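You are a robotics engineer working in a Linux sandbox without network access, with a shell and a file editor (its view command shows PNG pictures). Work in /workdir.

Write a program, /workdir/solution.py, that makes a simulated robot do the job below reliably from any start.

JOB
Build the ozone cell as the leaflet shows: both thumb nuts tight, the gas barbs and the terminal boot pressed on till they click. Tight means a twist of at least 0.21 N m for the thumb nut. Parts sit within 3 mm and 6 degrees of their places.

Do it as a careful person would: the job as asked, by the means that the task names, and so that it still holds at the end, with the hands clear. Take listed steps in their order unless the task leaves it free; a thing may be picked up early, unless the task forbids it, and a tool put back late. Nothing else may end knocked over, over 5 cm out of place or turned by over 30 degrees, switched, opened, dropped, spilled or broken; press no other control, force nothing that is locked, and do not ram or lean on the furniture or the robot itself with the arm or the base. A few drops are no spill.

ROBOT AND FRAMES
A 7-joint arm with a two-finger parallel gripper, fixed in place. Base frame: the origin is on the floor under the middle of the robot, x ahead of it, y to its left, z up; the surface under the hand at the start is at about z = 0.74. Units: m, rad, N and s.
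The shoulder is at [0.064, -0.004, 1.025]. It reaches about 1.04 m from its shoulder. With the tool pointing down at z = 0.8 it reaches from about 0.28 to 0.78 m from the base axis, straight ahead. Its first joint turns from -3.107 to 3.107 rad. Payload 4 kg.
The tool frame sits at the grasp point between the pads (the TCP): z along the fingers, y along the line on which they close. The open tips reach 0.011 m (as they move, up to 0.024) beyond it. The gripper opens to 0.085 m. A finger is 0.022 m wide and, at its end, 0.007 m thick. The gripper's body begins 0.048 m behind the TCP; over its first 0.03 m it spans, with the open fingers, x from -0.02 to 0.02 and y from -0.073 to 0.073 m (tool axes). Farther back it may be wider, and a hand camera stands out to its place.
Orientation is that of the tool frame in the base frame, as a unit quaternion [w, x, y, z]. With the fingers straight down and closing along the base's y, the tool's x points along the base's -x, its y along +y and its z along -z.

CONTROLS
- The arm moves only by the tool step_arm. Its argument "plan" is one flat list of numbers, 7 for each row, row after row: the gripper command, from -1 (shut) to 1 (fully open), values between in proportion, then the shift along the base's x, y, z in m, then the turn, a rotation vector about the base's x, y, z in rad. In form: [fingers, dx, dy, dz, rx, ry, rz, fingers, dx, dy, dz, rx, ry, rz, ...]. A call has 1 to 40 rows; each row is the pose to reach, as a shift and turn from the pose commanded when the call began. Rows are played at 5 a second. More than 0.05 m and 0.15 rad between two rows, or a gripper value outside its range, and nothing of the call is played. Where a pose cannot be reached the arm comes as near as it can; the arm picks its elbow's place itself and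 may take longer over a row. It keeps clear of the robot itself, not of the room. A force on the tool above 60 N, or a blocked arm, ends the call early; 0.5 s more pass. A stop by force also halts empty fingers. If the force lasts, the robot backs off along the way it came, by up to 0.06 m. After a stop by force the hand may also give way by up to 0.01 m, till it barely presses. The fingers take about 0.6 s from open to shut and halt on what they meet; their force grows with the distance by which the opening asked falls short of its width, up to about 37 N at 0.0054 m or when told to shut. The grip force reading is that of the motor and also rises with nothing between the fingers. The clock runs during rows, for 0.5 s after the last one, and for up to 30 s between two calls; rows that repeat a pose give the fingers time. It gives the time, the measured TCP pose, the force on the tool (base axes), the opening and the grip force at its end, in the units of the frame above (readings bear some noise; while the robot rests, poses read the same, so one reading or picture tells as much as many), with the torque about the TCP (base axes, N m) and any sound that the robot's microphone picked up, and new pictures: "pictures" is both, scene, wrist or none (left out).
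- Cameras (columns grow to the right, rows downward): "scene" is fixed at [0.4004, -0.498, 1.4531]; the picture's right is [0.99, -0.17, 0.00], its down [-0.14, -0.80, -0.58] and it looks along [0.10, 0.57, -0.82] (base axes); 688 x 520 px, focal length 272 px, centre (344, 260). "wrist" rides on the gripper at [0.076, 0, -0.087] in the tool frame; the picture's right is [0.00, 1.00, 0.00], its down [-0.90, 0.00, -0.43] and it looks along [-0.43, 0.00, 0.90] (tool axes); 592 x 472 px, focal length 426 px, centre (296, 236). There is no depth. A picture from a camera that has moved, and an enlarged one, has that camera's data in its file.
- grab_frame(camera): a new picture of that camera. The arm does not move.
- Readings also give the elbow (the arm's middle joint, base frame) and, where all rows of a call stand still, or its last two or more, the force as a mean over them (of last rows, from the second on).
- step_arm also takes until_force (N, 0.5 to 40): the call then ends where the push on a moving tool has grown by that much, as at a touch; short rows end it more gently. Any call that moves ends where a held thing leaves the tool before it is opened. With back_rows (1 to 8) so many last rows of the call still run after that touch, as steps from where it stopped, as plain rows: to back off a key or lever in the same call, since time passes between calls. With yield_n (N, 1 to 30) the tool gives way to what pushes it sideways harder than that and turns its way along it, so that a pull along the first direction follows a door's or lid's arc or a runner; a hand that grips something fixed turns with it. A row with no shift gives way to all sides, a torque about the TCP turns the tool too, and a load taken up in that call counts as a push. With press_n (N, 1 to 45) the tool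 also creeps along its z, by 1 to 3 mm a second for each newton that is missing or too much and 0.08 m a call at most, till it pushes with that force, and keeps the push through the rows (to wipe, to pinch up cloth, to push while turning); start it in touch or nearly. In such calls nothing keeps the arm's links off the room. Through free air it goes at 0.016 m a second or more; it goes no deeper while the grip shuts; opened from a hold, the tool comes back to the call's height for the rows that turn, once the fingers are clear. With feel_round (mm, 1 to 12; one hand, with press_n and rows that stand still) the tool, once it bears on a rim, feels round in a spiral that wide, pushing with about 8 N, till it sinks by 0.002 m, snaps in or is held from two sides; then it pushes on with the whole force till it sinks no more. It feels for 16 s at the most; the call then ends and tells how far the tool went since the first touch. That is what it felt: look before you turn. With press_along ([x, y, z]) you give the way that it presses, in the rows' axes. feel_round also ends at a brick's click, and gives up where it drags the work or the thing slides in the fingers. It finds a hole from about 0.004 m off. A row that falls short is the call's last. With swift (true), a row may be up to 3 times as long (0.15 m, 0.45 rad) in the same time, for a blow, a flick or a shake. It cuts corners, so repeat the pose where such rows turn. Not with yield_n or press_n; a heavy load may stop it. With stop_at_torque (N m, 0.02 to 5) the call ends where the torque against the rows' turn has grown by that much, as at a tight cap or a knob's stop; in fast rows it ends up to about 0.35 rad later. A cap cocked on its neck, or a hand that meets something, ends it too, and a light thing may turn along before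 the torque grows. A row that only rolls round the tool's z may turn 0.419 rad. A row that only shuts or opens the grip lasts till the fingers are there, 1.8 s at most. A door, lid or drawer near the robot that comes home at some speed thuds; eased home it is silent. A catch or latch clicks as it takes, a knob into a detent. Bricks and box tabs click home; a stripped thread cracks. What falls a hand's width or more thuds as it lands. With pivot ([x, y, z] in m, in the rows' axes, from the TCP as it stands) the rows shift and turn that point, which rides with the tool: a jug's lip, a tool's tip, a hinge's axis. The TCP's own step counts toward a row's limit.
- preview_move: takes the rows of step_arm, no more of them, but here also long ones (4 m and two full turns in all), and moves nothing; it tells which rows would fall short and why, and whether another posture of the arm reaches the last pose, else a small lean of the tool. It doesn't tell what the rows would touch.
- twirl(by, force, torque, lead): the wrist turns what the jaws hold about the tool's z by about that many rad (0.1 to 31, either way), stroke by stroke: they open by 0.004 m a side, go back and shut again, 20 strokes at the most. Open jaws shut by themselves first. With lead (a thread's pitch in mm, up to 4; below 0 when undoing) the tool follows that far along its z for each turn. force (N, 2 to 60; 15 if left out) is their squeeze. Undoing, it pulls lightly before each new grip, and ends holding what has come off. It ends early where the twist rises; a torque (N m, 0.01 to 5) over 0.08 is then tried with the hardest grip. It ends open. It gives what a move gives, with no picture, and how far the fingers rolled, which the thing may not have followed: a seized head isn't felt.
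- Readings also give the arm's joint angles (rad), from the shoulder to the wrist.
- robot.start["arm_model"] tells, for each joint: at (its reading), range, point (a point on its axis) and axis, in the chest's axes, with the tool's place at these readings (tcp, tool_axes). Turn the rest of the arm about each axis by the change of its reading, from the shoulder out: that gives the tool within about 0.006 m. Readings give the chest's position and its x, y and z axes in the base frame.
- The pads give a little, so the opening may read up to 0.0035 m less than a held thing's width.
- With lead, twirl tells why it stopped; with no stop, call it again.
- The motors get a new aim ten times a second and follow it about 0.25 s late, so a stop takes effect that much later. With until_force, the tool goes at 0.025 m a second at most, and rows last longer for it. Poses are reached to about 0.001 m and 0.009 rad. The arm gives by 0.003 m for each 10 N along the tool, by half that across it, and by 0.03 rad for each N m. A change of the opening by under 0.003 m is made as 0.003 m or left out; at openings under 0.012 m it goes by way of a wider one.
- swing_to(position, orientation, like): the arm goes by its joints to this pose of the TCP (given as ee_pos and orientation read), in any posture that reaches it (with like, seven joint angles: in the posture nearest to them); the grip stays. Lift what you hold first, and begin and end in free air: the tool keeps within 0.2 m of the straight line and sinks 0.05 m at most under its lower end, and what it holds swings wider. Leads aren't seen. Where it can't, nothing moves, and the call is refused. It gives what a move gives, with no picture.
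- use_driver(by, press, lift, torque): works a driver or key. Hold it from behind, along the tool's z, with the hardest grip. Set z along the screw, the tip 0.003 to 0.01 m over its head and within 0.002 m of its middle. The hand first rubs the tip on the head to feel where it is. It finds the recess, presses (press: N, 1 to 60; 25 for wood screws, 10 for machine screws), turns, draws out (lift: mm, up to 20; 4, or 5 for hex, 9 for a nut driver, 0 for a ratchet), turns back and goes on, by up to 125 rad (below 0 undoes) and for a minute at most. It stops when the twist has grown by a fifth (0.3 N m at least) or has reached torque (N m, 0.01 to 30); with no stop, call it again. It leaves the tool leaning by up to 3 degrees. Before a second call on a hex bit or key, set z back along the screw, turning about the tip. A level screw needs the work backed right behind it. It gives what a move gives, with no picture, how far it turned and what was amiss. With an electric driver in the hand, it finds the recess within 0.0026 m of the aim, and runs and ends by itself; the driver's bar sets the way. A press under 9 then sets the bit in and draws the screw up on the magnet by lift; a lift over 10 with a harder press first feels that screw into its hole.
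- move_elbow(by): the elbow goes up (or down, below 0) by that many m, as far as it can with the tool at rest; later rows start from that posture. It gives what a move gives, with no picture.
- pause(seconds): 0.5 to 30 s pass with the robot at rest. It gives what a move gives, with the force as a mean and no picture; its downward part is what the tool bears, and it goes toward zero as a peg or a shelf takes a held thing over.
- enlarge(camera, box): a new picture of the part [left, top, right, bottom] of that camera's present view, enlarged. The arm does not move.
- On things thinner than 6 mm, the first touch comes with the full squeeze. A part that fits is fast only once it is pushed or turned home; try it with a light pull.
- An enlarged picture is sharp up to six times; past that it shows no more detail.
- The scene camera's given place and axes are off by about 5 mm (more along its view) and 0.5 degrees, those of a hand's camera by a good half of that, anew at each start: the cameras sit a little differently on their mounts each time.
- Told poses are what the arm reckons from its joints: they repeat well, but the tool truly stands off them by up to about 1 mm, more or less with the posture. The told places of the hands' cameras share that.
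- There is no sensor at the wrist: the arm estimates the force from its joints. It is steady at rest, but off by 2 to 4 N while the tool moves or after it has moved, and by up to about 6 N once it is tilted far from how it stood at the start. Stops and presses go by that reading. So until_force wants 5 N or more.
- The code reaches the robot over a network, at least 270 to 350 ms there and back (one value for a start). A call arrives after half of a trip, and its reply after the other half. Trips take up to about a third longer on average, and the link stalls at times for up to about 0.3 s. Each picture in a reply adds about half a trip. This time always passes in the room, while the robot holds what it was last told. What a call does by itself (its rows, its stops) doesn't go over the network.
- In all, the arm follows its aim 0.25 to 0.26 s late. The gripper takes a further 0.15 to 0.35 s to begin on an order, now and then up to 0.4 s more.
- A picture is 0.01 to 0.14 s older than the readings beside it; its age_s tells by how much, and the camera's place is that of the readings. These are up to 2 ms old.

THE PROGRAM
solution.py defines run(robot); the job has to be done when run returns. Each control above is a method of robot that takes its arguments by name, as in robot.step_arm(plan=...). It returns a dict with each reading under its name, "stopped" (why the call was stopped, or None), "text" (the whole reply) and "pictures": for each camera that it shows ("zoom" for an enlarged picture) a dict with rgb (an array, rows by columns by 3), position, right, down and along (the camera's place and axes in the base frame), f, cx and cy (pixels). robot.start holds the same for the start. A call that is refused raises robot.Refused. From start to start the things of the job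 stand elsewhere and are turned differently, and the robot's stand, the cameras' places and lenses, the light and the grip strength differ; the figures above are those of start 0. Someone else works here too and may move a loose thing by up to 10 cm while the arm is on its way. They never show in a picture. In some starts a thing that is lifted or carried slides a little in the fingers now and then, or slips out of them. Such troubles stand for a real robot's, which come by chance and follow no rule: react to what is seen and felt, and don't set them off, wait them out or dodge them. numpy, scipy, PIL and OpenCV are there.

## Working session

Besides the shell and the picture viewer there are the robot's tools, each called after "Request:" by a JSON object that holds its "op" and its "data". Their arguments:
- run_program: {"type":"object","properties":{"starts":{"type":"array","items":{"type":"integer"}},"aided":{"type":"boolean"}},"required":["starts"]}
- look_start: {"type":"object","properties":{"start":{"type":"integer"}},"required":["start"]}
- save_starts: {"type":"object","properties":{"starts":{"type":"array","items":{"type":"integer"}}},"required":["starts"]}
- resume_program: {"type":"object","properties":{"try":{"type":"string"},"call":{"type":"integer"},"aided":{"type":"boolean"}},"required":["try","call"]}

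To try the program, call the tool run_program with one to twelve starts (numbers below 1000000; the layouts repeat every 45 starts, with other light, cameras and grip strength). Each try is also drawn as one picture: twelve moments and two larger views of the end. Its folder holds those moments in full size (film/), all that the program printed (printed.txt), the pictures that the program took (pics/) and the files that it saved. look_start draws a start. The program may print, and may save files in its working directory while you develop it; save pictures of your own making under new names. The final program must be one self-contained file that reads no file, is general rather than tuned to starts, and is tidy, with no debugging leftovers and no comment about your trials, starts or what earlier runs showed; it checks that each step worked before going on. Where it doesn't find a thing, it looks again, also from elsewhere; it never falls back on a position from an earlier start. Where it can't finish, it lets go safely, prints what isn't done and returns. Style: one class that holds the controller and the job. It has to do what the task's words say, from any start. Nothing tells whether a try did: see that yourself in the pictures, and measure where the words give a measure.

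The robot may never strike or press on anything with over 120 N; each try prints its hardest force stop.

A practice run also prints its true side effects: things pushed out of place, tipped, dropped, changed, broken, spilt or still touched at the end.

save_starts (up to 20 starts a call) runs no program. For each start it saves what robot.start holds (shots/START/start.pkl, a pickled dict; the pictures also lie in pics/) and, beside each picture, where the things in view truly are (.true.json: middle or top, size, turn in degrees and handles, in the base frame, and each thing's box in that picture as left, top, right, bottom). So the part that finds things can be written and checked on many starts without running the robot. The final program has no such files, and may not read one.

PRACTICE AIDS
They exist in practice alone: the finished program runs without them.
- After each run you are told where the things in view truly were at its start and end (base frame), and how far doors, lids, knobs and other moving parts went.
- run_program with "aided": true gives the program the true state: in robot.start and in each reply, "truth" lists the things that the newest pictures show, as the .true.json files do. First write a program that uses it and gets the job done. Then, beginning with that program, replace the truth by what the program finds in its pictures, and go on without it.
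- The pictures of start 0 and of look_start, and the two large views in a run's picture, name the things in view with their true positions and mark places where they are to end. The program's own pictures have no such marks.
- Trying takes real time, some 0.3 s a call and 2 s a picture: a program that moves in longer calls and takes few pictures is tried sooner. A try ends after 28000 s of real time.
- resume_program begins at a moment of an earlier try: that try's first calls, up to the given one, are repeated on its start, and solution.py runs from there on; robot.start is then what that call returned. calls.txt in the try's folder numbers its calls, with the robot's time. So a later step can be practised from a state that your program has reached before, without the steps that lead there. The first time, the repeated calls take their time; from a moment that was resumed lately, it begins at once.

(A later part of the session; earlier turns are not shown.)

```bash
cd /workdir; cat src/30_edges.py src/40_find.py
```

```text
    # ------------------------------------------------------------------ fitting models to pictures

    @staticmethod
    def distance(model, where, points):
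        """The signed distance of points from a model that stands at a pose."""
        x, y, z = np.moveaxis(carry(inv(where), points), -1, 0).astype(np.float32, order='C')
        solids = [(np.sqrt((x - x0) ** 2 + (y - y0) ** 2) - r0 - (r1 - r0) * ((z - z0) / (z1 - z0)).clip(0, 1),
                   np.maximum(z0 - z, z - z1)) for x0, y0, z0, z1, r0, r1 in model.cones.tolist()]
        solids += [[np.maximum(low - value, value - high) for value, (low, high) in zip((x, y, z), box)]
                   for box in model.boxes.tolist()]
        nearest = np.min([np.sqrt(sum(out.clip(0) ** 2 for out in solid)) + np.max(solid, axis=0).clip(None, 0)
                          for solid in solids], axis=0)
        return np.maximum(nearest, np.interp(z, *model.bore.T[::-1]) - np.hypot(x, y)) if len(model.bore) else nearest

    def outline(self, view, model, where, screens=()):
        """Points on the model's edges that the view can see, and their tangents, in the model's frame."""
        eye = carry(inv(where), self.camera(view)[:3, 3])
        circles, lines = {tuple(rim) for rim in model.rims}, []
        for x, y, z0, z1, r0, r1 in model.cones:
            circles |= {(x, y, z0, r0), (x, y, z1, r1)}
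            away = np.hypot(eye[0] - x, eye[1] - y)
            width = r0 + (r1 - r0) * (eye[2] - z0) / (z1 - z0)
            if abs(width) < away:
                for angle in np.arctan2(eye[1] - y, eye[0] - x) + np.array([-1, 1]) * np.arccos(width / away):
                    lines.append([(x + r * np.cos(angle), y + r * np.sin(angle), z) for z, r in ((z0, r0), (z1, r1))])
        for corners in model.hulls[len(model.cones):]:
            lines += [corners[[i, i + bit]] for bit in (1, 2, 4) for i in range(8) if not i & bit]
        points, tangents = [], []
        for x, y, z, r in sorted(circles):
            angles = np.linspace(0, 2 * np.pi, int(500 * r ** 0.5), endpoint=False)
            points.append(np.c_[x + r * np.cos(angles), y + r * np.sin(angles), np.full(len(angles), z)])
            tangents.append(np.c_[-np.sin(angles), np.cos(angles), 0 * angles])
        for start, end in np.array(lines).reshape(-1, 2, 3):
            count = max(2, int(110 * norm(end - start) ** 0.5))
            points.append(start + np.outer((np.arange(count) + 1) / (count + 1), end - start))
            tangents.append(np.tile(unit(end - start), (count, 1)))
        points, tangents = np.vstack(points), np.vstack(tangents)
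        pixels = self.project(view, carry(where, points))
        seen = np.all((pixels > 5) & (pixels < np.array(view.rgb.shape[1::-1]) - 6), axis=1)
        seen &= norm(np.cross(unit(eye - points), tangents), axis=1) > 0.2
        steps = np.cumsum(np.minimum(0.0005 * 1.15 ** np.arange(160), 0.005))
        for other, at in [(model, where), *screens]:
            doubt = seen.copy()
            if other is not model:
                shadow = cv2.dilate(self.silhouette(view, other, at), np.ones((7, 7)))
                doubt[seen] = shadow[self.indices(view, pixels[seen])] > 0
            apart = norm(carry(at, other.middle) - carry(where, model.middle))
            near = steps[np.abs(steps - apart) < other.radius + model.radius, None]
            rays = carry(where, points[doubt, None] + unit(eye - points[doubt])[:, None] * near)
            seen[doubt] = self.distance(other, at, rays).min(1, initial=1) > (-0.00012 if other is model else 0.0008)
        return points[seen], tangents[seen]

    def normals(self, view, where, points, tangents):
        """The pixels of edge points, and the directions across the edges there."""
        pixels = self.project(view, carry(where, points))
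        along = unit(self.project(view, carry(where, points + 1e-4 * tangents)) - pixels)
        return pixels, along[:, ::-1] * [-1, 1]

    @staticmethod
    def match(view, pixels, normals, reach):
        """For each pixel: how far along its normal the likeliest edge lies, and whether there is one."""
        offsets = np.arange(-reach - 1.5, reach + 1.6, 0.5)
        grid = pixels[:, None] + normals[:, None] * offsets[:, None]
        strip = sum(cv2.remap(view.smooth, (grid + side * normals[:, None, ::-1] * [-1, 1]).astype(np.float32), None,
                              cv2.INTER_CUBIC, borderMode=cv2.BORDER_REPLICATE) for side in (-1, 0, 1)) / 3
        slope = norm(strip[:, 2:] - strip[:, :-2], axis=2)
        before, here, after = slope[:, :-2], slope[:, 1:-1], slope[:, 2:]
        merit = np.sqrt(here) * np.exp(-(offsets[2:-2] / reach) ** 2)
        merit *= (here >= before) & (here > after) & (here > view.grain)
        best = np.arange(len(pixels)), merit.argmax(1)
        fine = 0.25 * (before[best] - after[best]) / np.minimum(before[best] - 2 * here[best] + after[best], -1e-6)
        return offsets[2:-2][best[1]] + fine.clip(-0.5, 0.5), merit[best] > 0

    @staticmethod
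    def nudged(model, where, twist, axes):
        """The pose after a shift and a turn about the model's middle, both given in some axes."""
        middle = carry(where, model.middle)
        return pose(middle + axes @ twist[:3], axes @ twist[3:]) @ pose(-middle) @ where

    def fit(self, views, model, where, spread, axes=np.eye(3), screens=(), reach=4.0, calibrate=False):
        """Moves a model onto the edges in the views; returns its pose and the share of its edges found.

        spread tells how far the pose may be off: shifts and turns along the axes. To calibrate is to
        correct the hand camera's mount as well."""
        spread = np.r_[np.maximum(spread, 1e-7), np.repeat([0.004, 0.008], 3) if calibrate else []]
        moved, support = np.zeros(len(spread)), 0.0
        for count, radius in enumerate(np.maximum(reach * 0.75 ** np.arange(9), 1.5)):
            if count % 4 == 0:
                edges = [self.outline(view, model, where, [*screens, *view.screens]) for view in views]
            rows, misses, found = [], [], []
            for view, (points, tangents) in zip(views, edges):
                if len(points) < 12:
                    continue
                pixels, normals = self.normals(view, where, points, tangents)
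                miss, there = self.match(view, pixels, normals, round(2 * radius) / 2)
                camera, world = self.camera(view), carry(where, points)
                local = (world - camera[:3, 3]) @ camera[:3, :3]
                pull = np.c_[normals, -(normals * local[:, :2]).sum(1) / local[:, 2]] * view.f / local[:, 2:]
                push = pull @ camera[:3, :3].T
                row = [push @ axes, np.cross(world - carry(where, model.middle), push) @ axes]
                rows.append(np.hstack(row + ([-pull, -np.cross(local, pull)] if calibrate else [])))
                misses.append(miss)
                found.append(there)
            if not rows:
                return where, 0.0
            rows, misses, found = np.vstack(rows), np.concatenate(misses), np.concatenate(found)
            change = np.zeros(len(spread))
            for _ in range(4):
                left = misses - rows @ change
                weight = found / (1 + (left / (0.3 * radius)) ** 2) ** 2 * min(1.0, 150 * len(views) / len(rows))
                change = np.linalg.solve(rows.T @ (weight[:, None] * rows) + np.diag(spread ** -2),
                                         rows.T @ (weight * misses) - moved / spread ** 2)
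            moved += change
            where = self.nudged(model, where, change[:6], axes)
            if calibrate:
                self.mount = self.mount @ pose(change[6:9], change[9:])
            support = float(np.mean(found * np.exp(-(misses - rows @ change) ** 2)))
        return where, support

    def seek(self, view, model, where, spread, axes=np.eye(3), screens=()):
        """Like fit, for a pose that may be far off: first tries many poses within the spread."""
        spread = np.asarray(spread, float)
        points, tangents = self.outline(view, model, where, [*screens, *view.screens])
        if len(points) < 12:
            return where, 0.0
        points, tangents = (values[::1 + len(points) // 250] for values in (points, tangents))
        normals = self.normals(view, where, points, tangents)[1]
        middle = carry(where, model.middle)
        arms = carry(where, points) - middle
        dice = np.random.default_rng(0)
        twists = np.vstack([np.zeros(6), dice.normal(size=(5000, 6)) * spread])
        for blur, shrink in ((2, 0.25), (1, 0.1), (0, 0)):
            turns = Rotation.from_rotvec(twists[:, 3:] @ axes.T).as_matrix()
            pixels = self.project(view, middle + (twists[:, :3] @ axes.T)[:, None] + arms @ turns.transpose(0, 2, 1))
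            merit = self.edge_merit(view, pixels, normals, blur)
            merit -= 0.004 * ((twists / np.maximum(spread, 1e-7)) ** 2).sum(1)
            best = twists[np.argsort(-merit)[:25]]
            twists = np.vstack([best, np.repeat(best, 60, axis=0) + dice.normal(size=(1500, 6)) * spread * shrink])
        starts = (where, self.nudged(model, where, best[0], axes))
        return max((self.fit([view], model, start, spread, axes, screens, 3.0) for start in starts), key=second)

    def edge_merit(self, view, pixels, normals, blur):
        """For each row of pixels: how clearly edges with the given normals pass by, within 0, 1 or 2 pixels."""
        if view.maps is None:
            dx, dy = (cv2.Sobel(view.smooth, cv2.CV_32F, k, 1 - k, scale=1 / 8) for k in (1, 0))
            slopes = [norm(dx * np.float32(np.cos(a)) + dy * np.float32(np.sin(a)), axis=2)
                      for a in np.arange(8) * np.pi / 8]
            sharp = [np.tanh((slopes[k] - slopes[k - 4]).clip(0) / (2.5 * view.grain)) for k in range(8)]
            view.maps = [np.array([cv2.blur(cv2.dilate(one, np.ones((size, size))), (size, size)) for one in sharp])
                         for size in (1, 3, 5)]
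        sectors = np.round(np.arctan2(normals[:, 1], normals[:, 0]) * 8 / np.pi).astype(int) % 8
        return view.maps[blur][(sectors, *self.indices(view, pixels))].mean(1)

    # ------------------------------------------------------------------ finding things on the mat

    def segment(self, view, screens):
        """Sets the view's colours relative to the mat, and its masks of the mat and of what known things hide."""
        logs = np.log(cv2.GaussianBlur(view.rgb.astype(np.float32), (0, 0), 0.8) + 8)
        tint = logs[..., [0, 2, 1]] - logs[..., 1:2] * np.float32([1, 1, 0])
        red, blue = tint[..., 0], tint[..., 1]
        green = (red < -0.1) & (red + blue < -0.17) & (blue > red - 0.12) & (blue < 0.05)
        view.tint = tint - (np.median(tint[green], axis=0) if green.mean() > 0.02 else np.float32([-0.22, -0.16, 5]))
        red, blue = view.tint[..., 0], view.tint[..., 1]
        covered = sum(self.silhouette(view, *one) for one in [*view.screens, *screens])
        view.hidden = cv2.dilate(covered, np.ones((11, 11))) > 0
        view.mat = (0.8 * red + 0.6 * blue < 0.125) & (np.abs(0.6 * red - 0.8 * blue) < 0.13) & ~view.hidden

    @staticmethod
    def blobs(view):
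        """The contours of patches that aren't mat, as a whole and split up by their colours."""
        red, blue, light = np.moveaxis(view.tint, 2, 0)
        other = ~view.mat & ~view.hidden
        grey = other & (red < 0.36) & (blue > red - 0.27)
        masks = (other, other & ~grey, other & (red > 0.62), grey, grey & (light < -0.35), grey & (light > -0.1),
                 cv2.morphologyEx(grey.astype(np.uint8), cv2.MORPH_OPEN, np.ones((17, 17))))
        for mask in masks:
            mask = cv2.morphologyEx(mask.astype(np.uint8), cv2.MORPH_CLOSE, np.ones((3, 3)))
            contours, family = cv2.findContours(mask, cv2.RETR_CCOMP, cv2.CHAIN_APPROX_NONE)
            yield from (one for k, one in enumerate(contours) if family[0, k, 3] < 0 and cv2.contourArea(one) > 60)

    @staticmethod
    def thing(kind, rest, stand):
        """A thing at rest: its stand is the frame under its middle, its range how far off it was seen from."""
        return SimpleNamespace(kind=kind, rest=rest, stand=stand, pose=stand @ RESTS[kind, rest][0],
                               score=0.0, range=1.0)

    def rests(self, kinds):
        """The ways in which things of some kinds may rest."""
        return [key for key in RESTS if key[0] in kinds and (key not in TUMBLED or key[0] in self.astray)]

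    def on_mat(self, points, margin=0.015):
        """Whether points lie over the free mat, with a margin to its end."""
        return self.inland[cells(points)] > margin

    def guesses(self, view, contour, kinds, least):
        """The things whose colour and silhouette suit a patch."""
        left, top, wide, high = cv2.boundingRect(contour)
        corner, size = (left - wide // 2, top - high // 2), (2 * high, 2 * wide)
        patch = cv2.drawContours(np.zeros(size, np.uint8), [contour - corner], 0, 1, -1)
        v, u = np.add(np.nonzero(patch), np.array(corner)[::-1, None])
        colour = np.median(view.tint[v, u][~view.mat[v, u]], axis=0)
        for kind, rest in self.rests(kinds):
            model, (resting, fold) = SHAPES[kind], RESTS[kind, rest]
            if np.any(colour < COLOURS[kind][0]) or np.any(colour > COLOURS[kind][1]):
                continue
            bulk = model.hulls[len(model.cones) if len(model.boxes) else -1]
            height = TABLE + carry(resting, bulk).mean(0)[2]
            _, sides, slant = cv2.minAreaRect(np.float32(self.on_level(view, contour[:, 0], height)[:, :2] / MM))
            if not 0.4 < np.hypot(*sides) * MM / (2 * model.radius) < 1.7:
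                continue
            aim, tried = self.on_level(view, (u.mean(), v.mean()), height), []
            apart = 10 if (kind, rest) == ('fan', 'upright') or (kind, rest) in TUMBLED else 90
            for yaw in [0] if fold == ROUND else np.radians(slant + np.arange(0, 360 / fold, apart)):
                stand = pose((*aim[:2], TABLE), (0, 0, yaw))
                for _ in range(3):
                    guess = self.thing(kind, rest, stand)
                    drawn = self.silhouette(view, model, guess.pose, corner, size)
                    mass = cv2.moments(drawn)
                    middle = np.array([mass['m10'], mass['m01']]) / max(mass['m00'], 1) + corner
                    stand = pose(aim - self.on_level(view, middle, height)) @ stand
                guess.score = (drawn & patch).sum() / (drawn | patch).sum() + MIRRORED.get(kind, 0)
                tried.append(guess)
            tried.sort(key=lambda one: -one.score)
            yield from (one for one in tried[:2] if one.score > max(least, tried[0].score - 0.15))

    def settle(self, view, thing):
        """The thing, fitted to the view as it rests, with a score for how well it fits."""
        model, (resting, fold) = SHAPES[thing.kind], RESTS[thing.kind, thing.rest]
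        spread = (0.004, 0.004, 0.0005, 0, 0, 0 if fold == ROUND else 0.1)
        away = norm(self.camera(view)[:3, 3] - thing.pose[:3, 3])
        where, support = (self.seek(view, model, thing.pose, spread) if away < 0.4 and fold < ROUND
                          else self.fit([view], model, thing.pose, spread))
        fitted = self.thing(thing.kind, thing.rest, where @ inv(resting))
        fitted.score, fitted.range = support + thing.score, away
        return fitted

    def overlap(self, one, other):
        """Whether two things can't both be there."""
        if gap(one.stand, other.stand) > SHAPES[one.kind].radius + SHAPES[other.kind].radius:
            return False
        return gap(one.stand, other.stand) < 0.012 or any(
            self.distance(SHAPES[a.kind], a.pose, carry(b.pose, SKINS[b.kind])).min() < -0.0035
            for a, b in ((one, other), (other, one)))

    def spot(self, view, screens=(), kinds=(*PARTS, 'block')):
        """The things that a view shows on the mat."""
        self.segment(view, screens)
        whole = np.pad(~view.hidden[3:-3, 3:-3], 3)
        guesses = [one for contour in self.blobs(view) for one in self.guesses(view, contour, kinds, 0.62)
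                   if one.kind != 'barb' or whole[contour[:, 0, 1], contour[:, 0, 0]].all()]
        tried, fits = [], []
        for guess in sorted(guesses, key=lambda one: -one.score):
            if any((guess.kind, guess.rest) == (one.kind, one.rest) and np.abs(guess.pose - one.pose).max() < 0.1
                   and gap(guess.stand, one.stand) < 0.003 for one in tried):
                continue
            if (guess.kind, guess.rest) in TUMBLED and not self.on_mat(guess.stand[:3, 3]):
                continue
            tried.append(guess)
            inside = self.silhouette(view, SHAPES[guess.kind], guess.pose)
            border = cv2.dilate(inside, np.ones((11, 11))) > cv2.dilate(inside, np.ones((5, 5)))
            in_view = np.sum(border & ~view.hidden)
            if in_view > 0.5 * border.sum() and view.mat[border].sum() > 0.5 * in_view:
                fits.append(self.settle(view, guess))
        found = []
        for one in sorted(fits, key=lambda one: -one.score):
            if one.score > 1.4 - MIRRORED.get(one.kind, 0) and not any(self.overlap(one, other) for other in found):
                found.append(one)
        return found

    def level_under(self, thing):
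        """The height of the mat, or of what else there is to lie on, at about a thing's place and height."""
        points, foot = self.obstacles(thing), thing.stand[:3, 3]
        under = norm(points[:, :2] - foot[:2], axis=1) < 0.004
        return points[under & (points[:, 2] < max(TABLE + 0.026, foot[2] + 0.008)), 2].max(initial=TABLE)

    def likeness(self, view, kind, pixels):
        """For each row of pixels: the shares that have the colour of a kind of thing, and that are plainly mat."""
        masks = cv2.inRange(view.tint, *COLOURS[kind]), cv2.erode(np.uint8(view.mat), np.ones((5, 5)))
        return tuple(np.mean(mask[self.indices(view, pixels)] > 0, axis=-1) for mask in masks)

    def air_round(self, thing, points):
        """For each row of points of a thing: how near it comes to the mat, the cell and the things beside it."""
        beside = [(SHAPES[one.kind], one.pose) for one in self.things if gap(one.stand, thing.stand) > 0.015]
        near = [one for one in self.assembly() + beside if gap(one[1], thing.stand) < one[0].radius + 0.1]
        return np.min([points[..., 2] - TABLE, *(self.distance(*one, points) for one in near)], axis=(0, -1))

    def grounded(self, view, thing, where):
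        """A pose of a thing, moved along the line of sight to the nearest place where it bears on something."""
        points, shifts = carry(where, SKINS[thing.kind][::3]), np.arange(-20, 21) * MM
        ray = unit(self.camera(view)[:3, 3] - points.mean(0))
        free = self.air_round(thing, points + shifts[:, None, None] * ray) > -MM
        return pose(min(shifts[1:][free[1:] & ~free[:-1]], key=abs, default=0) * ray) @ where

    def make_out(self, view, thing):
        """A thing that may lie on or lean against others, as its edges and colour show it near a guess; else None."""
        model, (resting, fold) = SHAPES[thing.kind], RESTS[thing.kind, thing.rest]
        screens, yaw, found = self.assembly() + self.load(), 0 if fold == ROUND else 0.12, []
        level = pose((*thing.stand[:2, 3], self.level_under(thing)), (0, 0, np.arctan2(*thing.stand[1::-1, 0])))
        flat = self.seek(view, model, level @ resting, (0.003, 0.003, 0.0003, 0, 0, yaw), screens=screens)
        leaning = self.seek(view, model, thing.pose, (0.003, 0.003, 0.005, 0.2, 0.2, yaw), screens=screens)
        for _ in range(2):
            leaning = self.fit([view], model, self.grounded(view, thing, leaning[0]),
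                               (0.001, 0.001, 0.001, 0.1, 0.1, yaw), screens=screens, reach=3)
        for (where, support), doubt in ((flat, 0), (leaning, 0.08)):
            shown, whole = (len(self.outline(view, model, where, some)[0]) for some in (screens + view.screens, ()))
            points, one = carry(where, SKINS[thing.kind]), self.thing(thing.kind, thing.rest, where @ inv(resting))
            coloured, bare = self.likeness(view, thing.kind, self.project(view, points))
            one.score = support + 0.6 - doubt - max(0.0, bare - 0.1 - 2 * MIRRORED.get(thing.kind, 0))
            one.range = norm(self.camera(view)[:3, 3] - where[:3, 3])
            if support > max(0.56, 0.8 - 0.5 * coloured) and shown > 0.55 * whole:
                found += [one] if self.air_round(thing, points) > -0.004 else []
        return max(found, key=by_score, default=None)

    def attitudes(self, kind):
        """The rests and stands that a stray part may have: on or aslant the base, or on the head."""
        for _, rest in self.rests([kind]):
            resting, fold = RESTS[kind, rest]
            stands = [spin(yaw) for yaw in np.arange(0, 2 * np.pi / fold, 0.27)]
            if rest == 'upright' and kind in (*RINGS, 'seal'):
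                stands += [spin(yaw) @ pitch(0.7) for yaw in np.arange(0, 2 * np.pi, 0.52)]
            for stand, level in product(stands, (0.01, 0.137) if kind in ('nut', *CLICKING) else (0.01,)):
                yield rest, lifted(stand, TABLE + level - carry(stand @ resting, SHAPES[kind].corners)[:, 2].min())

    def hideouts(self, view, kind):
        """The pixels at which a stray part may be: of its colour, over the mat, and clear of all that is known."""
        coloured = cv2.blur(cv2.inRange(view.tint, *COLOURS[kind]), (25, 25)) > 25
        for model, where in view.screens + [(SHAPES[one.kind], one.pose) for one in self.things
                                            if one.kind == kind or (one.kind in PARTS and one.score > 1.5)]:
            coloured &= self.silhouette(view, model, where) == 0
        pixels = np.argwhere(coloured[30:-30:3, 30:-30:3])[:, ::-1] * 3 + 30
        for height in (0.06, 0.12, 0.18):
            pixels = pixels[self.clutter[cells(self.on_level(view, pixels, TABLE + height))] < height]
        return pixels[self.on_mat(self.on_level(view, pixels, TABLE + 0.02))]

    def scan(self, view, kind):
        """Searches a view from above for the edges of a stray part that doesn't lie free on the mat."""
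        model, pixels, peaks, guesses = SHAPES[kind], self.hideouts(view, kind), [], []
        for rest, stand in self.attitudes(kind) if len(pixels) else ():
            middle = carry(stand @ RESTS[kind, rest][0], model.middle)
            where = pose(self.on_level(view, view.centre, middle[2]) - middle) @ stand @ RESTS[kind, rest][0]
            edges, normals = self.normals(view, where, *self.outline(view, model, where))
            faces = self.project(view, carry(where, SKINS[kind][::1 + len(SKINS[kind]) // 40]))
            few, shifts = slice(None, None, 1 + len(edges) // 70), pixels[:, None] - view.centre
            coloured, bare = self.likeness(view, kind, shifts + faces)
            merit = self.edge_merit(view, shifts + edges[few], normals[few], 2) + 0.2 * coloured - bare
            for _ in range(6):
                best = pixels[merit.argmax()]
                shift = pose(self.on_level(view, best, middle[2]) - middle)
                peaks.append((merit.max(), self.thing(kind, rest, shift @ stand)))
                merit[np.abs(pixels - best).max(1) < 12] = -1
        for _, guess in sorted(peaks, key=first, reverse=True):
            if len(guesses) < 10 and sum(gap(guess.stand, one.stand) < 0.012 for one in guesses) < 3:
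                guesses.append(guess)
        found = [one for one in (self.make_out(view, guess) for guess in guesses) if one
                 and self.on_mat(one.stand[:3, 3]) and all(gap(one.stand, at) > 0.012 for _, at in self.assembly())
                 and not any(self.overlap(one, old) for old in self.things if old.kind == kind or old.score > one.score)]
        for one in found:
            one.score -= 0.1 * sum(gap(one.stand, mirage) < 0.02 for mirage in self.mirages)
        return found
```

```bash
cd /workdir; cat src/50_arm.py src/60_world.py
```

```text
    # ------------------------------------------------------------------ the arm

    def note(self, reply):
        """Takes the readings from a reply of the robot."""
        turn = Rotation.from_quat(np.roll(reply['orientation'], -1)).as_rotvec()
        self.tool = self.drift @ pose(reply['ee_pos'], turn)
        self.width = reply['gripper_width']
        self.clicks += any(sound in str(reply.get('heard')) for sound in ('snap', 'click'))
        self.reply = reply

    def holds(self):
        """Whether the fingers bear on the part that they should hold."""
        return abs(self.width - self.held.width) < 0.006 and self.reply['grip_force'] > 1.5

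    @staticmethod
    def wrist_offset(tool):
        """Where the wrist is at a pose of the tool, seen from the shoulder."""
        return tool[:3, 3] - HAND * tool[:3, 2] - SHOULDER

    def joints_for(self, tool, like=np.zeros(7), wary=0.0):
        """The joint angles that reach a pose with the elbow up.

        The wrist is bent the way that is nearest to a posture, and if wary, the way that keeps off its limits."""
        wrist = self.wrist_offset(tool)
        far = norm(wrist)
        shoulder = np.arccos(np.clip((UPPER_ARM ** 2 + far ** 2 - FOREARM ** 2) / (2 * UPPER_ARM * far), -1, 1))
        elbow = np.arccos(np.clip((far ** 2 - UPPER_ARM ** 2 - FOREARM ** 2) / (2 * UPPER_ARM * FOREARM), -1, 1))
        bearing, slope = np.arctan2(wrist[1], wrist[0]), np.arccos(wrist[2] / far) - shoulder
        hand = (spin(bearing) @ pitch(slope + elbow)).T @ tool
        twist, bend = np.arctan2(hand[1, 2], hand[0, 2]), np.arccos(np.clip(hand[2, 2], -1, 1))
        roll = np.arctan2(hand[2, 1], hand[2, 0])
        postures = [np.array([bearing, slope, 0, elbow, wrapped(flip - twist), sign * bend, wrapped(roll + flip)])
                    for sign, flip in ((1, 0), (-1, np.pi))]
        return min(postures, key=lambda joints: np.abs(joints - like)[4:] @ (1.2, 0.5, 1)
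                   + wary * max(0.0, np.abs(joints[[4, 6]]).max() - 2.7))

    @staticmethod
    def tool_at(joints):
        """The tool's pose at some joint angles."""
        shoulder = pose(SHOULDER) @ spin(joints[0]) @ pitch(joints[1]) @ spin(-joints[2])
        wrist = lifted(pitch(joints[3]), UPPER_ARM) @ lifted(spin(-joints[4]), FOREARM) @ pitch(joints[5])
        return shoulder @ wrist @ lifted(spin(np.pi - joints[6]), HAND)

    def slack(self, tool, like=np.zeros(7)):
        """How far the arm is from its limits and from a stretched elbow or wrist at a pose, in rad."""
        joints = self.joints_for(tool, like)
        return min(np.min(JOINT_LIMITS - np.abs(joints)), joints[3] - 0.2, abs(joints[5]) - 0.1)

    @staticmethod
    def rows(start, end, stride):
        """Poses on the straight way between two poses, the end included."""
        shift, turn = end[:3, 3] - start[:3, 3], turn_between(start, end)
        count = max(1, int(np.ceil(max(norm(shift) / stride, norm(turn) / 0.14))))
        return [pose(start[:3, 3] + share * shift, share * turn) @ pose(-start[:3, 3]) @ start
                for share in np.arange(1, count + 1) / count]

    def move(self, *goals, grip=None, stride=0.04, **options):
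        """Goes straight from goal to goal; returns why the arm stopped short, or None."""
        self.grip = self.grip if grip is None else min(grip, OPEN)
        rows = [row for start, end in zip((self.aim, *goals), goals) for row in self.rows(start, end, stride)]
        while rows:
            plan = []
            while rows and len(plan) < 7 * 40 and angle_between(self.aim, rows[0]) < 2.8:
                row = rows.pop(0)
                plan += [2 * self.grip / OPEN - 1, *(row[:3, 3] - self.aim[:3, 3]), *turn_between(self.aim, row)]
            self.note(self.robot.step_arm(plan=[float(value) for value in plan], **options))
            if self.reply['stopped']:
                self.aim = self.tool
                return self.reply['stopped']
            self.aim = row
        return None

    def obstacles(self, without=None):
        """Points on all known things."""
        known = [(one.kind, one.pose) for one in self.things if one is not without]
        known += [(one.kind, self.cell @ one.place) for one in self.built]
        return np.vstack([self.snags] + [carry(where, SKINS[kind]) for kind, where in known])

    def room(self, model, where, points):
        """How near a model comes to some points, up to 0.02 m."""
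        local = (points - where[:3, 3]) @ where[:3, :3]
        near = np.all((local > model.corners.min(0) - 0.02) & (local < model.corners.max(0) + 0.02), axis=1)
        return float(self.distance(model, np.eye(4), local[near]).min(initial=0.02))

    def clearances(self, tool, opening, points, load=None):
        """The room round the fingers with their load, round the rest of the hand, and above the clutter."""
        front = [(fingers(opening), tool)] + ([(SHAPES[load.kind], tool @ load.pose)] if load else [])
        tips = np.vstack([carry(where, model.corners) for model, where in front])
        outside = np.vstack([tips, carry(tool, BODY_SKIN)])
        heights, under = self.clutter[cells(outside)], points[points[:, 2] > tips[:, 2].min() - 0.001]
        return np.array([min(self.room(*one, under) for one in front),
                         min(self.room(model, tool, points) for model in (BODY, CAMERA)),
                         (outside[:, 2] - TABLE - heights)[heights > 0].min(initial=0.02)])

    def passage(self, tool, points):
        """The clearances of the hand on its way, and its height above all that may stand on the mat unnoticed."""
        opening = self.held.width + PLAY if self.held else self.grip
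        ends = [carry(tool, fingers(opening).corners), carry(tool, BODY_SKIN)]
        ends += [carry(tool @ self.held.pose, SHAPES[self.held.kind].corners)] if self.held else []
        return np.r_[self.clearances(tool, opening, points, self.held), np.vstack(ends)[:, 2].min() - TABLE - 0.075]

    def raised(self, tool, level, radius):
        """A pose brought up to a level, and drawn in toward the shoulder to a radius and to within reach."""
        far, bearing = polar(tool[:3, 3])
        tool = pose(around(min(far, radius), bearing, max(level, tool[2, 3])) - tool[:3, 3]) @ tool
        wrist = self.wrist_offset(tool)
        excess = max(0.0, 1 - np.sqrt(0.715 ** 2 - min(wrist[2], 0.65) ** 2) / np.hypot(*wrist[:2]))
        return pose((*(-excess * wrist[:2]), 0)) @ tool

    def route(self, goal):
        """The lowest clear way to a pose: the poses on the way out, the postures of a swing, the poses back in."""
        points, now = self.obstacles(), np.array(self.reply['joint angles'])
        then, top = self.joints_for(goal, now, wary=50), max(self.aim[2, 3], goal[2, 3])
        enough = np.min([np.full(4, 0.017), self.passage(self.aim, points), self.passage(goal, points)], axis=0) - 0.002
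        detours = [(top + rise, 0.66) for rise in np.arange(-1, 6) * 0.03]
        detours += [(level, radius) for radius in (0.56, 0.46) for level in (1.0, 1.08, 1.16, 1.24)]
        ways = []
        for detour in (None, *detours):
            out, back = ([tool] + [self.raised(tool, detour[0], radius) for radius in (1.0, detour[1])] if detour
                         else [tool] for tool in (self.aim, goal))
            start, end = self.joints_for(out[-1], now), self.joints_for(back[-1], then)
            postures = np.linspace(start, end, 3 + int(np.max(np.abs(end - start) / JOINT_STRIDES)))
            straight = [(row, like) for legs, like in ((out, now), (back, then))
                        for leg in zip(legs, legs[1:]) for row in self.rows(*leg, 0.03)]
            rooms = [self.passage(tool, points) - enough
                     for tool in (*(row for row, _ in straight), *map(self.tool_at, postures))]
            cramped = min((self.slack(*one) for one in straight), default=0.0)
            ways.append((min(np.min(rooms), 0.05 * (cramped + 0.1)), out[1:], postures, back[::-1]))
            if ways[-1][0] >= 0:
                break
        return max(ways, key=first)[1:]

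    def travel(self, goal, grip=None):
        """Goes to a pose in free air; gives up on the way only when its load has slipped out."""
        if grip is not None and grip != self.grip:
            self.move(self.aim, grip=grip)
        for _ in range(3):
            out, postures, (end, *back) = self.route(goal)
            stop = self.move(*out) or self.swing(postures, end) or self.move(*back)
            if not stop or (self.held and not self.holds()):
                return
        raise RuntimeError(f'the arm cannot go its way ({stop})')

    def swing(self, postures, goal):
        """Goes through postures by the joints, in as many swings as it takes to keep to them."""
        tools = [self.tool_at(joints) for joints in postures]
        places = np.array([tool[:3, 3] for tool in tools])
        bulge = norm(places - np.linspace(places[0], places[-1], len(places)), axis=1).max()
        if np.abs(postures[-1] - self.reply['joint angles']).max() < 0.15:
            return self.move(goal)
        if len(postures) < 5 or (bulge < 0.15 and places[:, 2].min() > places[[0, -1], 2].min() - 0.03):
            try:
                orientation = np.roll(Rotation.from_matrix(goal[:3, :3]).as_quat(), 1)
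                self.note(self.robot.swing_to(position=(goal - self.drift)[:3, 3].tolist(),
                                              orientation=orientation.tolist(), like=postures[-1].tolist()))
                self.aim = self.tool if self.reply['stopped'] else goal
                return self.reply['stopped']
            except self.robot.Refused:
                if len(postures) < 5:
                    return self.move(*tools[1:-1], goal)
        half = len(postures) // 2
        return self.swing(postures[:half + 1], tools[half]) or self.swing(postures[half:], goal)

    # ------------------------------------------------------------------ keeping track of the things

    def assembly(self, cell=None):
        """The models of the base and the parts on it, with their poses."""
        return [(SHAPES[one.kind], (self.cell if cell is None else cell) @ one.place) for one in self.built]

    def known(self, kind):
        """The known things of a kind, the most certain first."""
        return sorted((one for one in self.things if one.kind == kind), key=self.belief, reverse=True)

    def forget(self, *gone):
        self.things = [one for one in self.things if not any(one is other for other in gone)]

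    @staticmethod
    def belief(thing):
        """How far a sighting is to be trusted: the better it fits and the nearer it was seen, the more."""
        return thing.score - 0.5 * thing.range

    def observe(self, view, wanted=None):
        """Forgets the things that a view shows to be gone and adds those it shows; returns the latter.

        Where a new and a known thing can't both be there, one of the wanted kind is believed more readily."""
        found = self.spot(view, self.assembly() + self.load())
        for old in list(self.things):
            inside = self.silhouette(view, SHAPES[old.kind], old.pose)
            pixel = self.project(view, old.stand[:3, 3])
            filled = np.sum(~view.mat & (cv2.dilate(inside, np.ones((7, 7))) > 0))
            if np.all((pixel > 10) & (pixel < np.array(view.rgb.shape[1::-1]) - 10)) and filled < 0.25 * inside.sum():
                self.forget(old)
        for new in found:
            rivals = [old for old in self.things if self.overlap(new, old)]
            favour = 0.3 if new.kind == wanted else 0
            if all(self.belief(new) + (0.15 if new.kind == old.kind else favour) > self.belief(old) for old in rivals):
                self.forget(*rivals)
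                self.things.append(new)
        return found

    def load(self):
        """The model of the held part with its pose, if there is one."""
        return [(SHAPES[self.held.kind], self.tool @ self.held.pose)] if self.held else []

    def look_down(self, radius, bearing, height):
        """A view straight down from a place of the camera."""
        tool = hand_pose((0, 0, 0), bearing, 0.44)
        self.travel(pose(around(radius, bearing, height) - (tool @ self.on_hand)[:3, 3]) @ tool,
                    None if self.held else OPEN)
        return self.look()

    def survey(self):
        """Finds the cell's base, calibrates the camera on it, and finds everything else."""
        views = []
        for radius, bearings in ((0.57, np.linspace(1, -1, 7)), (0.42, np.linspace(-1, 1, 7))):
            views += [self.look_down(radius, bearing, 1.35) for bearing in bearings]
            bases = [one for view in views for one in self.spot(view, kinds=('base',)) if one.score > 1.4]
            if bases:
                break
        else:
            raise RuntimeError('the base of the cell is not to be seen')
        self.cell = max(bases, key=by_score).pose
        close = self.calibrate()
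        self.built = [SimpleNamespace(kind='base', place=np.eye(4))]
        for view in views + close:
            self.observe(view)
        self.map_clutter(views)

    def calibrate(self):
        """Looks at the base from four sides till it and the camera's mount are known; returns the views."""
        for height, way in ((0.98, 1), (1.01, -1), (0.99, 1)):
            bearing, views = polar(self.cell[:3, 3])[1], []
            for heading in way * np.array([-2.36, -0.79, 0.79, 2.36]):
                self.travel(hand_pose((*self.cell[:2, 3], height), bearing + heading, 0), OPEN)
                views.append(self.look())
            if self.adjust(views) > 0.6:
                self.on_hand[:3, 3] = np.mean([(inv(view.tool) @ view.told)[:3, 3] for view in views], axis=0)
                return views
        raise RuntimeError('the base of the cell does not look as it should')

    def adjust(self, views):
        """Fits the base and the camera's mount to views from all sides; returns the share of the edges found."""
        self.mount = np.eye(4)
        seen = [self.seek(view, SHAPES['base'], self.cell, (0.007, 0.007, 0.003, 0, 0, 0.02))[0] for view in views]
        self.cell = pose((*np.mean(seen, axis=0)[:2, 3], TABLE), (0, 0, np.arctan2(*np.mean(seen, axis=0)[1::-1, 0])))
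        self.mount = pose(np.mean([(self.cell - one)[:3, 3] @ view.told[:3, :3] for view, one in zip(views, seen)], 0))
        for reach in (8, 4, 2.5):
            self.cell, support = self.fit(views, SHAPES['base'], self.cell, (0.004, 0.004, 0.0003, 0.001, 0.001, 0.03),
                                          reach=reach, calibrate=True)
        return support

    def map_clutter(self, views):
        """Takes the far places where no view shows the mat or a known thing for rising obstacles."""
        ground = np.moveaxis(around(*np.meshgrid(RADII, BEARINGS, indexing='ij'), TABLE), 0, -1)
        free = np.zeros(self.clutter.shape, bool)
        for view in views:
            mask = view.mat.astype(np.uint8)
            for model, where in self.assembly() + [(SHAPES[one.kind], one.pose) for one in self.things]:
                mask |= cv2.dilate(self.silhouette(view, model, where), np.ones((9, 9)))
            mask = cv2.morphologyEx(mask, cv2.MORPH_OPEN, np.ones((5, 5)))
            free |= cv2.remap(mask, self.project(view, ground).astype(np.float32), None, cv2.INTER_NEAREST) > 0
        closed = cv2.morphologyEx(np.uint8(free), cv2.MORPH_CLOSE, np.ones((3, 3)))
        self.inland = cv2.distanceTransform(np.pad(closed[1:-1, 1:-1], 1), cv2.DIST_L2, 3) * (RADII[1] - RADII[0])
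        taken = cv2.morphologyEx(np.uint8(~free & (RADII[:, None] > 0.64)), cv2.MORPH_OPEN, np.ones((4, 3)))
        heights = np.zeros(taken.shape, np.float32)
        for row in range(1, len(RADII)):
            heights[row] = taken[row] * np.clip(heights[row - 1] + 1.6 * (RADII[1] - RADII[0]), 0.05, 0.3)
        self.clutter = cv2.dilate(heights, np.ones((1, 5)))

    @staticmethod
    def lookouts(near):
        """Three places of the camera from which to look at what lies near a pose."""
        radius, bearing = polar(near[:3, 3])
        return [(np.clip(radius + out, 0.38, 0.68), bearing + aside, 1.2)
                for out, aside in ((0, 0), (-0.08, 0.2), (0.06, -0.2))]

    def search(self, kind, near=None):
        """Looks for one more part of a kind near a pose and the cell and, where none is known, all over the mat."""
        self.astray.add(kind)
        count = len(self.known(kind))
        centres = [self.cell] if near is None else [near, self.cell]
        places = [place for some in zip(*map(self.lookouts, centres)) for place in some]
        if not count:
            for radius, height, start, views in ((0.57, 1.35, 1.05, 7), (0.64, 1.18, -1.05, 9), (0.42, 1.18, 1.05, 7)):
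                places += [(radius, bearing, height) for bearing in np.linspace(start, -start, views)]
        hints = []
        for place in places:
            view = self.look_down(*place)
            self.observe(view, kind)
            if len(self.known(kind)) > count:
                return
            for one in sorted(self.scan(view, kind), key=by_score)[-1:]:
                one.score += 0.1 * sum(gap(one.stand, other.stand) < 0.006 for other in hints)
                hints = sorted([*hints, one], key=by_score)
            if hints and hints[-1].score > 1.4:
                break
        self.things += [one for one in hints[-1:] if one.score > 1.25 or not self.known(kind)]
        if not self.known(kind):
            raise RuntimeError(f'no {kind} is to be seen')

    def find_cell(self):
        """Finds the cell's base again, in case it has been moved."""
        radius, bearing = polar(self.cell[:3, 3])
        for out, aside in ((-0.06, 0), (-0.06, 0.2), (0, 0.42), (0.04, 0), (-0.06, -0.2), (0, -0.42)):
            view = self.look_down(np.clip(radius + out, 0.4, 0.64), bearing + aside, 1.3)
            self.segment(view, self.load())
            guesses = [one.pose for contour in self.blobs(view) for one in self.guesses(view, contour, ('base',), 0.45)]
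            fits = []
            for where in [self.cell, *guesses]:
                for spread in (0.008, 0.001):
                    screens = self.assembly(where)[1:] + self.load()
                    where, support = self.seek(view, SHAPES['base'], where, np.array([1, 1, 0, 0, 0, 10]) * spread,
                                               screens=screens)
                fits.append((support, where))
            support, where = max(fits, key=first)
            if support > 0.55:
                self.cell = where
                self.observe(view)
                return
        raise RuntimeError('the base of the cell is not to be seen')
```

```bash
cd /workdir; cat src/70_plan.py src/80_job.py
```

```text
    # ------------------------------------------------------------------ choosing how to hold a part

    @staticmethod
    def lie(thing, frame):
        """A thing's pose in a frame: of those that look the same, the one whose top points most along x."""
        resting, fold = RESTS[thing.kind, thing.rest]
        turns = np.linspace(0, 2 * np.pi, fold, endpoint=False) if thing.rest == 'lying' else [0]
        poses = [inv(frame) @ thing.stand @ spin(turn) @ resting for turn in turns]
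        return max(poses, key=lambda where: where[0, 2])

    def grasps(self, thing, lean, for_cell):
        """The tool's poses for taking a thing at a lean, each with the thing's width between the pads.

        For the cell, a part is held by its upper end and must be fit to be stood up with the camera above it."""
        handling, fold = PARTS[thing.kind], RESTS[thing.kind, thing.rest][1]
        hand, upright = hand_pose((0, 0, 0), 0, lean), thing.rest == 'upright'
        for turn in np.linspace(0, 2 * np.pi, max(fold, 4), endpoint=False):
            stand = thing.stand @ spin(turn)
            lie = self.lie(thing, stand)
            length, width, height = np.ptp(carry(lie, SHAPES[thing.kind].corners), axis=0)
            crosswise = abs(lie[1, 2]) > 0.5 or abs(width - handling.width) > 0.008
            if width + PLAY > OPEN or (for_cell and crosswise):
                continue
            if for_cell or (fold == ROUND and upright):
                width = handling.width
            low, high, bearing = fingertip(hand, width)
            level = (handling.cover if upright else max(0.0016, height / 2 - 0.013)) - low[2]
            if stand[2, 2] > 0.999:
                level += max(0.0, TABLE - stand[2, 3])
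            if not for_cell or upright:
                offsets = (0,) if for_cell or fold == ROUND else (0, 1, -1)
                shifts = [offset * max(0.007, length / 4) - bearing[0] for offset in offsets]
            elif hand[:3, 2] @ lie[:3, 2] < 0.01 and hand[:3, 0] @ lie[:3, 2] > 0:
                shifts = [lie[0, 3] + handling.cover - min(low[0], high[0])]
            else:
                shifts = []
            yield from ((stand @ pose((shift, 0, level)) @ hand, width) for shift in shifts)

    def effort(self, tool, hover, width, points):
        """How awkward it is to work at a pose that is reached from a hover; infinite where it can't be done."""
        way = [lifted(tool, height) for height in np.arange(0, hover[2, 3] - tool[2, 3], 0.025)] + [hover]
        like, slack, rooms = self.joints_for(hover), np.inf, np.full(3, 0.02)
        body, tips = (carry(tool, some)[:, 2].min() - TABLE for some in (BODY_SKIN, fingers(width).corners))
        for on_way in way:
            slack = min(slack, self.slack(on_way, like))
            if slack < 0.05 or body < 0.012 or tips < 0.001:
                return np.inf
        for on_way in way:
            rooms = np.minimum(rooms, self.clearances(on_way, width + PLAY, points) - (0, 0.005, 0))
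            if min(rooms[:2]) < 0.0005:
                return np.inf
        return max(0.0, 0.08 / slack - 0.3) + np.sum((0.008 / rooms[:2] - 0.7).clip(0)) + max(0.0, -150 * rooms[2])

    def easiest(self, options, width, points):
        """Of some options (cost, tool, hover, result): the least cost with the effort added, and its result."""
        best = (np.inf, None)
        for cost, tool, hover, result in sorted(options, key=first):
            if cost < best[0]:
                best = min(best, (cost + self.effort(tool, hover, width, points), result), key=first)
        return best

    @staticmethod
    def hover_over(tool, step):
        """The pose from which a step's part and its seat can be seen, before the tool sets it there."""
        back = unit(np.cross(tool[:3, 1], (0, 0, 1))) * (0.03 if step.kind != 'fan' else 0)
        return pose(back + (0, 0, step.clear + 0.02 - step.height)) @ tool

    def release_pose(self, tool, step):
        """Where a part is let go: a seal once it is on the rod, a ring as low as there is room, else at its place."""
        if step.kind == 'seal':
            return lifted(tool, step.bite - 0.02 - step.height)
        if step.kind in RINGS:
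            rod = carry(self.cell, [(0, 0, z) for z in np.arange(0.02, 0.1521, 0.004)])
            for height in np.arange(0, 0.1, 0.004):
                if min(self.room(model, lifted(tool, height), rod) for model in (BODY, CAMERA)) > 0.013:
                    return lifted(tool, height)
        return tool

    def placing(self, held, step, points):
        """The least effort for setting a held part into the cell, and the goal for it."""
        fold, options = RESTS.get((held.kind, 'upright'), (None, ROUND))[1], []
        for turn in np.linspace(0, 2 * np.pi, fold, endpoint=False):
            goal = self.cell @ step.place @ spin(turn)
            tool = goal @ inv(held.pose)
            options.append((0.25 * abs(self.joints_for(tool)[6]), self.release_pose(tool, step),
                            self.hover_over(tool, step), goal))
        return self.easiest(options, held.width, points)

    def tamping(self, step, goal, rise):
        """The tool's pose with the fingertips on a part that is home, and how far above that pose it has to stop."""
        opening, points = PARTS[step.kind].tamp, self.obstacles()
        top = goal[:3, 3] + (0, 0, SHAPES[step.kind].corners[:, 2].max())
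        hands = [goal @ hand_pose((0, 0, 0), heading, lean) for lean in LEANS if lean >= 0
                 for heading in np.linspace(0, 2 * np.pi, 4 if step.kind in ('head', 'fan') else 36, endpoint=False)]
        tools = [pose(top - fingertip(hand, opening)[2]) @ hand for hand in hands]
        costs = [2 * np.arccos(-tool[2, 2].clip(-1, 1)) + 0.3 * angle_between(self.aim, tool) for tool in tools]
        for short in np.arange(0, max(rise, MM), 0.015):
            effort, tool = self.easiest([(cost, lifted(tool, short), self.hover_over(tool, step), tool)
                                         for cost, tool in zip(costs, tools)], opening, points)
            if effort < np.inf:
                return tool, short
        raise RuntimeError(f'there is no room to press the {step.kind} home')

    def parkings(self, held, rest, points):
        """The options for putting a held part down where it is easy to take, the cheapest first."""
        resting, options = RESTS[held.kind, rest][0], []
        rolls = np.arctan2(*held.pose[1, :2]) + np.array([0, np.pi]) if held.rest != rest else [0]
        hand = min((resting @ spin(roll) @ inv(held.pose) for roll in rolls), key=lambda tool: tool[2, 2])
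        hand = lifted(hand, max(0.0, 0.0015 - fingertip(hand, held.width)[0][2]))
        for radius in (0.48, 0.42, 0.54, 0.6, 0.36):
            for bearing in np.arange(-0.9, 0.91, 0.1):
                spot = around(radius, bearing, TABLE)
                space = norm(points[::7, :2] - spot[:2], axis=1).min() - SHAPES[held.kind].radius
                if space < 0.02 or not self.on_mat(spot, 0.05):
                    continue
                cost = 30 * max(0.0, 0.07 - space) + gap(pose(spot), held.origin[1].stand) + 3 * abs(radius - 0.48)
                for turn in np.arange(-3, 5) * np.pi / 4:
                    parked = self.thing(held.kind, rest, pose(spot, (0, 0, bearing + np.pi + turn)))
                    tool = parked.stand @ hand
                    options.append((cost + 0.5 * abs(turn) * (rest == 'lying') + 0.1 * abs(self.joints_for(tool)[6]),
                                    tool, lifted(tool, HOVER), (tool, parked)))
        return sorted(options, key=first)[:160]

    def hold(self, thing, tool, width):
        """A thing as the fingers hold it once they have shut on it at a pose."""
        where = self.lie(thing, tool)
        where[1, 3] -= carry(where, SHAPES[thing.kind].middle)[1]
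        return SimpleNamespace(kind=thing.kind, pose=where, width=width, rest=thing.rest, origin=(tool, thing))

    def plan(self, thing, step, may_shift=True):
        """The best way to take a thing: for a step's place in the cell or to turn it up for that, else to shift it.

        The plan's rest is how the thing is put down, None for the cell. Where room is short, the fingers come
        down a little to one side."""
        points, best = self.obstacles(thing), SimpleNamespace(effort=np.inf)
        onward = {'inverted': 'lying', 'lying': None if thing.kind in CLICKING else 'upright'}.get(thing.rest)
        uses = [(onward, thing.rest != 'inverted', 0)] if step else []
        uses += [(thing.rest, for_cell, 8 if onward else 6) for for_cell in (False, True)] * may_shift
        for aside, (rest, for_cell, detour), lean in product((0, 0.003, -0.003), uses, LEANS):
            cost = detour + 3 * abs(lean) + 1000 * abs(aside)
            grasps = self.grasps(thing, lean, for_cell) if cost < best.effort else ()
            grasps = [(tool @ pose((0, aside, 0)), width) for tool, width in grasps]
            options = [(cost + 0.15 * angle_between(self.aim, tool) + 0.1 * abs(self.joints_for(tool)[6])
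                        + 20 * gap(tool, thing.stand) * (rest == thing.rest)
                        + self.effort(tool, lifted(tool, HOVER), width, points), tool, width) for tool, width in grasps]
            for effort, tool, width in sorted(options, key=first)[:2]:
                if effort < best.effort:
                    held = self.hold(thing, tool, width)
                    more, goal = (self.easiest(self.parkings(held, rest, points), width, points) if rest
                                  else self.placing(held, step, points))
                    if effort + more < best.effort:
                        best = SimpleNamespace(effort=effort + more, tool=tool, width=width, goal=goal, rest=rest)
        return best

    # ------------------------------------------------------------------ taking a part

    def fetch(self, step):
        """Takes a part so that it can be set into the cell; returns the goal for it."""
        for attempt in range(24):
            if not self.known(step.kind):
                self.search(step.kind)
            things = sorted(self.known(step.kind), key=lambda one: gap(one.stand, self.cell) > 0.11)
            if (step.kind, things[0].rest) == TOPPLED and self.rake(things[0]):
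                continue
            for thing, use in [(one, step) for one in things] + [(one, None) for one in self.neighbours(things[0])]:
                plan = self.plan(thing, use)
                if plan.effort < np.inf:
                    break
            else:
                self.snags = self.snags[:0]
                if not (attempt % 2 and any(map(self.rake, things))):
                    self.observe(self.look_down(*self.lookouts(things[attempt % len(things)].stand)[attempt % 3]))
                continue
            self.travel(lifted(plan.tool, HOVER), plan.width + PLAY)
            seen = self.confirm(thing)
            if len(self.known(step.kind)) < len(things):
                self.search(step.kind, thing.stand)
            elif seen:
                plan = self.plan(seen, use)
                if plan.effort < np.inf and self.take(seen, plan.tool, plan.width):
                    if plan.rest is None:
                        return plan.goal
                    self.park(plan.rest, use)
        raise RuntimeError(f'the {step.kind} could not be taken')

    def neighbours(self, thing):
        """The parts that may be in the way of taking a thing, the nearest first."""
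        points = carry(thing.pose, SKINS[thing.kind])
        others = [(self.distance(SHAPES[one.kind], one.pose, points).min(), one) for one in self.things
                  if one.kind in PARTS and one is not thing]
        return [one for distance, one in sorted(others, key=first) if distance < 0.04]

    def strokes(self, thing):
        """The options (cost, start, end) for the fingertips to shove a thing along a free way."""
        body, options = carry(thing.pose, SKINS[thing.kind]), []
        middle, topple = body.mean(0), (thing.kind, thing.rest) == TOPPLED
        levels = [body[:, 2].max() - 0.01] if topple else [body[:, 2].min() + 0.004, middle[2]]
        for heading in [np.pi / 2] if topple else np.arange(12) * np.pi / 6:
            frame = pose(middle * (1, 1, 0), (0, 0, np.arctan2(*thing.stand[1::-1, 0]) + heading))
            path = np.outer((0.015, 0.03, STROKE), frame[:3, 0]) + (0, 0, 0.002)
            if self.air_round(thing, body + path[:, None]).min() < -0.002 or not self.on_mat(middle + 2 * path[-1]):
                continue
            after, (x, y, z) = pose(middle + path[-1]), carry(inv(frame), body).T
            cost = 60 * (max(0.0, polar(after[:3, 3])[0] - 0.55) + max(0.0, 0.2 - gap(after, self.cell)))
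            for level, aside in product(levels, (0, 0.05, -0.05)):
                met = x[(np.abs(y - aside) < 0.007) & (z > level + 0.002)]
                options += [(cost + 100 * (level - levels[0] + run_up) + 10 * abs(aside),
                             *carry(frame, [(met.min() + ahead, aside, level) for ahead in (-run_up, STROKE)]))
                            for run_up in (0.018, 0.03) if len(met)]
        return options

    def rake(self, thing):
        """Shoves a thing with the shut fingers: in from afar, off the cell, or over; returns whether there was room."""
        bearing, points, others = polar(thing.stand[:3, 3])[1], self.obstacles(), self.obstacles(thing)
        hands = [(3 * lean + 0.3 * abs(turn), hand_pose((0, 0, 0), bearing + turn, lean))
                 for lean in (0, 0.3, 0.55, 0.8) for turn in np.arange(-4, 5) * np.pi / 5]
        hands = [(cost, pose(-fingertip(hand, 0)[0]) @ hand) for cost, hand in hands]
        for (_, start, end), (_, hand) in sorted(product(self.strokes(thing), hands), key=lambda x: x[0][0] + x[1][0]):
            start, end = pose(start) @ hand, pose(end) @ hand
            checks = [(start, points)] + [(row, others) for row in self.rows(start, end, 0.025)]
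            if all(self.effort(tool, lifted(tool, HOVER), 0, some) < 4 for tool, some in checks):
                self.travel(lifted(start, HOVER), 0)
                if not self.move(lifted(start, 0.04), stride=0.025):
                    self.move(start, end, until_force=8)
                self.move(lifted(self.aim, HOVER))
                self.forget(thing)
                self.search(thing.kind, thing.stand)
                return True
        return False

    def confirm(self, thing):
        """Looks whether a thing is still about where it was, and at its neighbours; returns it as it is seen now."""
        self.forget(thing)
        view = self.look()
        found = self.observe(view)
        seen = [one for one in found if one.kind == thing.kind and gap(one.stand, thing.stand) < 0.025]
        place, thing = thing.stand, seen[0] if seen else self.make_out(view, thing)
        if thing is None:
            self.mirages.append(place)
            return None
        self.forget(*(one for one in self.things if self.overlap(one, thing)))
        for other in self.things:
            if other.range > 0.4 and self.distance(SHAPES[other.kind], other.pose, thing.stand[None, :3, 3])[0] < 0.06:
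                fitted = self.settle(view, other)
                if fitted.score - other.score > 0.6:
                    other.pose, other.stand = fitted.pose, fitted.stand
        self.things.append(thing)
        return thing

    def take(self, thing, tool, width):
        """Comes down on a thing, grips it and lifts it; returns whether it came along."""
        if angle_between(self.aim, tool) > 0.2 or abs(self.grip - width - PLAY) > 0.002:
            self.travel(lifted(tool, HOVER), width + PLAY)
        top = carry(thing.pose, SHAPES[thing.kind].corners)[:, 2].max(initial=TABLE + 0.025)
        above = lifted(tool, top + 0.005 - fingertip(tool, self.grip)[0][2])
        if self.move(lifted(tool, 0.07), above, stride=0.025) or self.move(tool, until_force=8):
            ends = [(0, side * (self.grip / 2 + 0.006), tip_reach(self.grip)) for side in (-1, 1)]
            self.snags = np.vstack([self.snags, carry(self.tool, ends)])
        else:
            self.move(tool, grip=width - 0.004 if thing.kind == 'seal' else 0)
            self.move(tool, tool)
            self.held = self.hold(thing, self.tool, width)
            if self.holds():
                self.move(lifted(tool, 0.02), lifted(tool, HOVER), stride=0.025)
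            if self.holds():
                self.forget(thing)
                self.snags, self.mirages = self.snags[:0], []
                return True
            self.astray.add(thing.kind)
            self.let_go(width)
        self.move(lifted(tool, HOVER))
        return False

    def let_go(self, width):
        """Opens the fingers just enough to clear a part."""
        self.held = None
        self.move(self.aim, grip=max(width + PLAY, self.width + 0.006))

    def park(self, rest, step=None):
        """Puts the held part down on the mat: so that it can then be taken for a step, or else back where it was."""
        held, points = self.held, self.obstacles()
        options, choices = self.parkings(held, rest, points), []
        while len(choices) < 20 and not any(effort < 6 for effort, _ in choices):
            _, choice = self.easiest(options, held.width, points)
            if choice is None:
                break
            options = [option for option in options if option[-1] is not choice]
            choices.append((self.plan(choice[1], step, may_shift=False).effort if step else 0, choice))
        tool, parked = min(choices, key=first)[1] if choices else held.origin
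        self.travel(lifted(tool, HOVER))
        if not self.holds():
            self.recover()
            return
        if not self.move(lifted(tool, 0.012), stride=0.025):
            self.move(tool, until_force=6)
        self.things.append(parked)
        self.let_go(held.width)
        self.move(lifted(tool, HOVER))

    def recover(self):
        """Looks for the part that has slipped out of the fingers."""
        held = self.held
        self.let_go(held.width)
        self.search(held.kind, self.tool)
```

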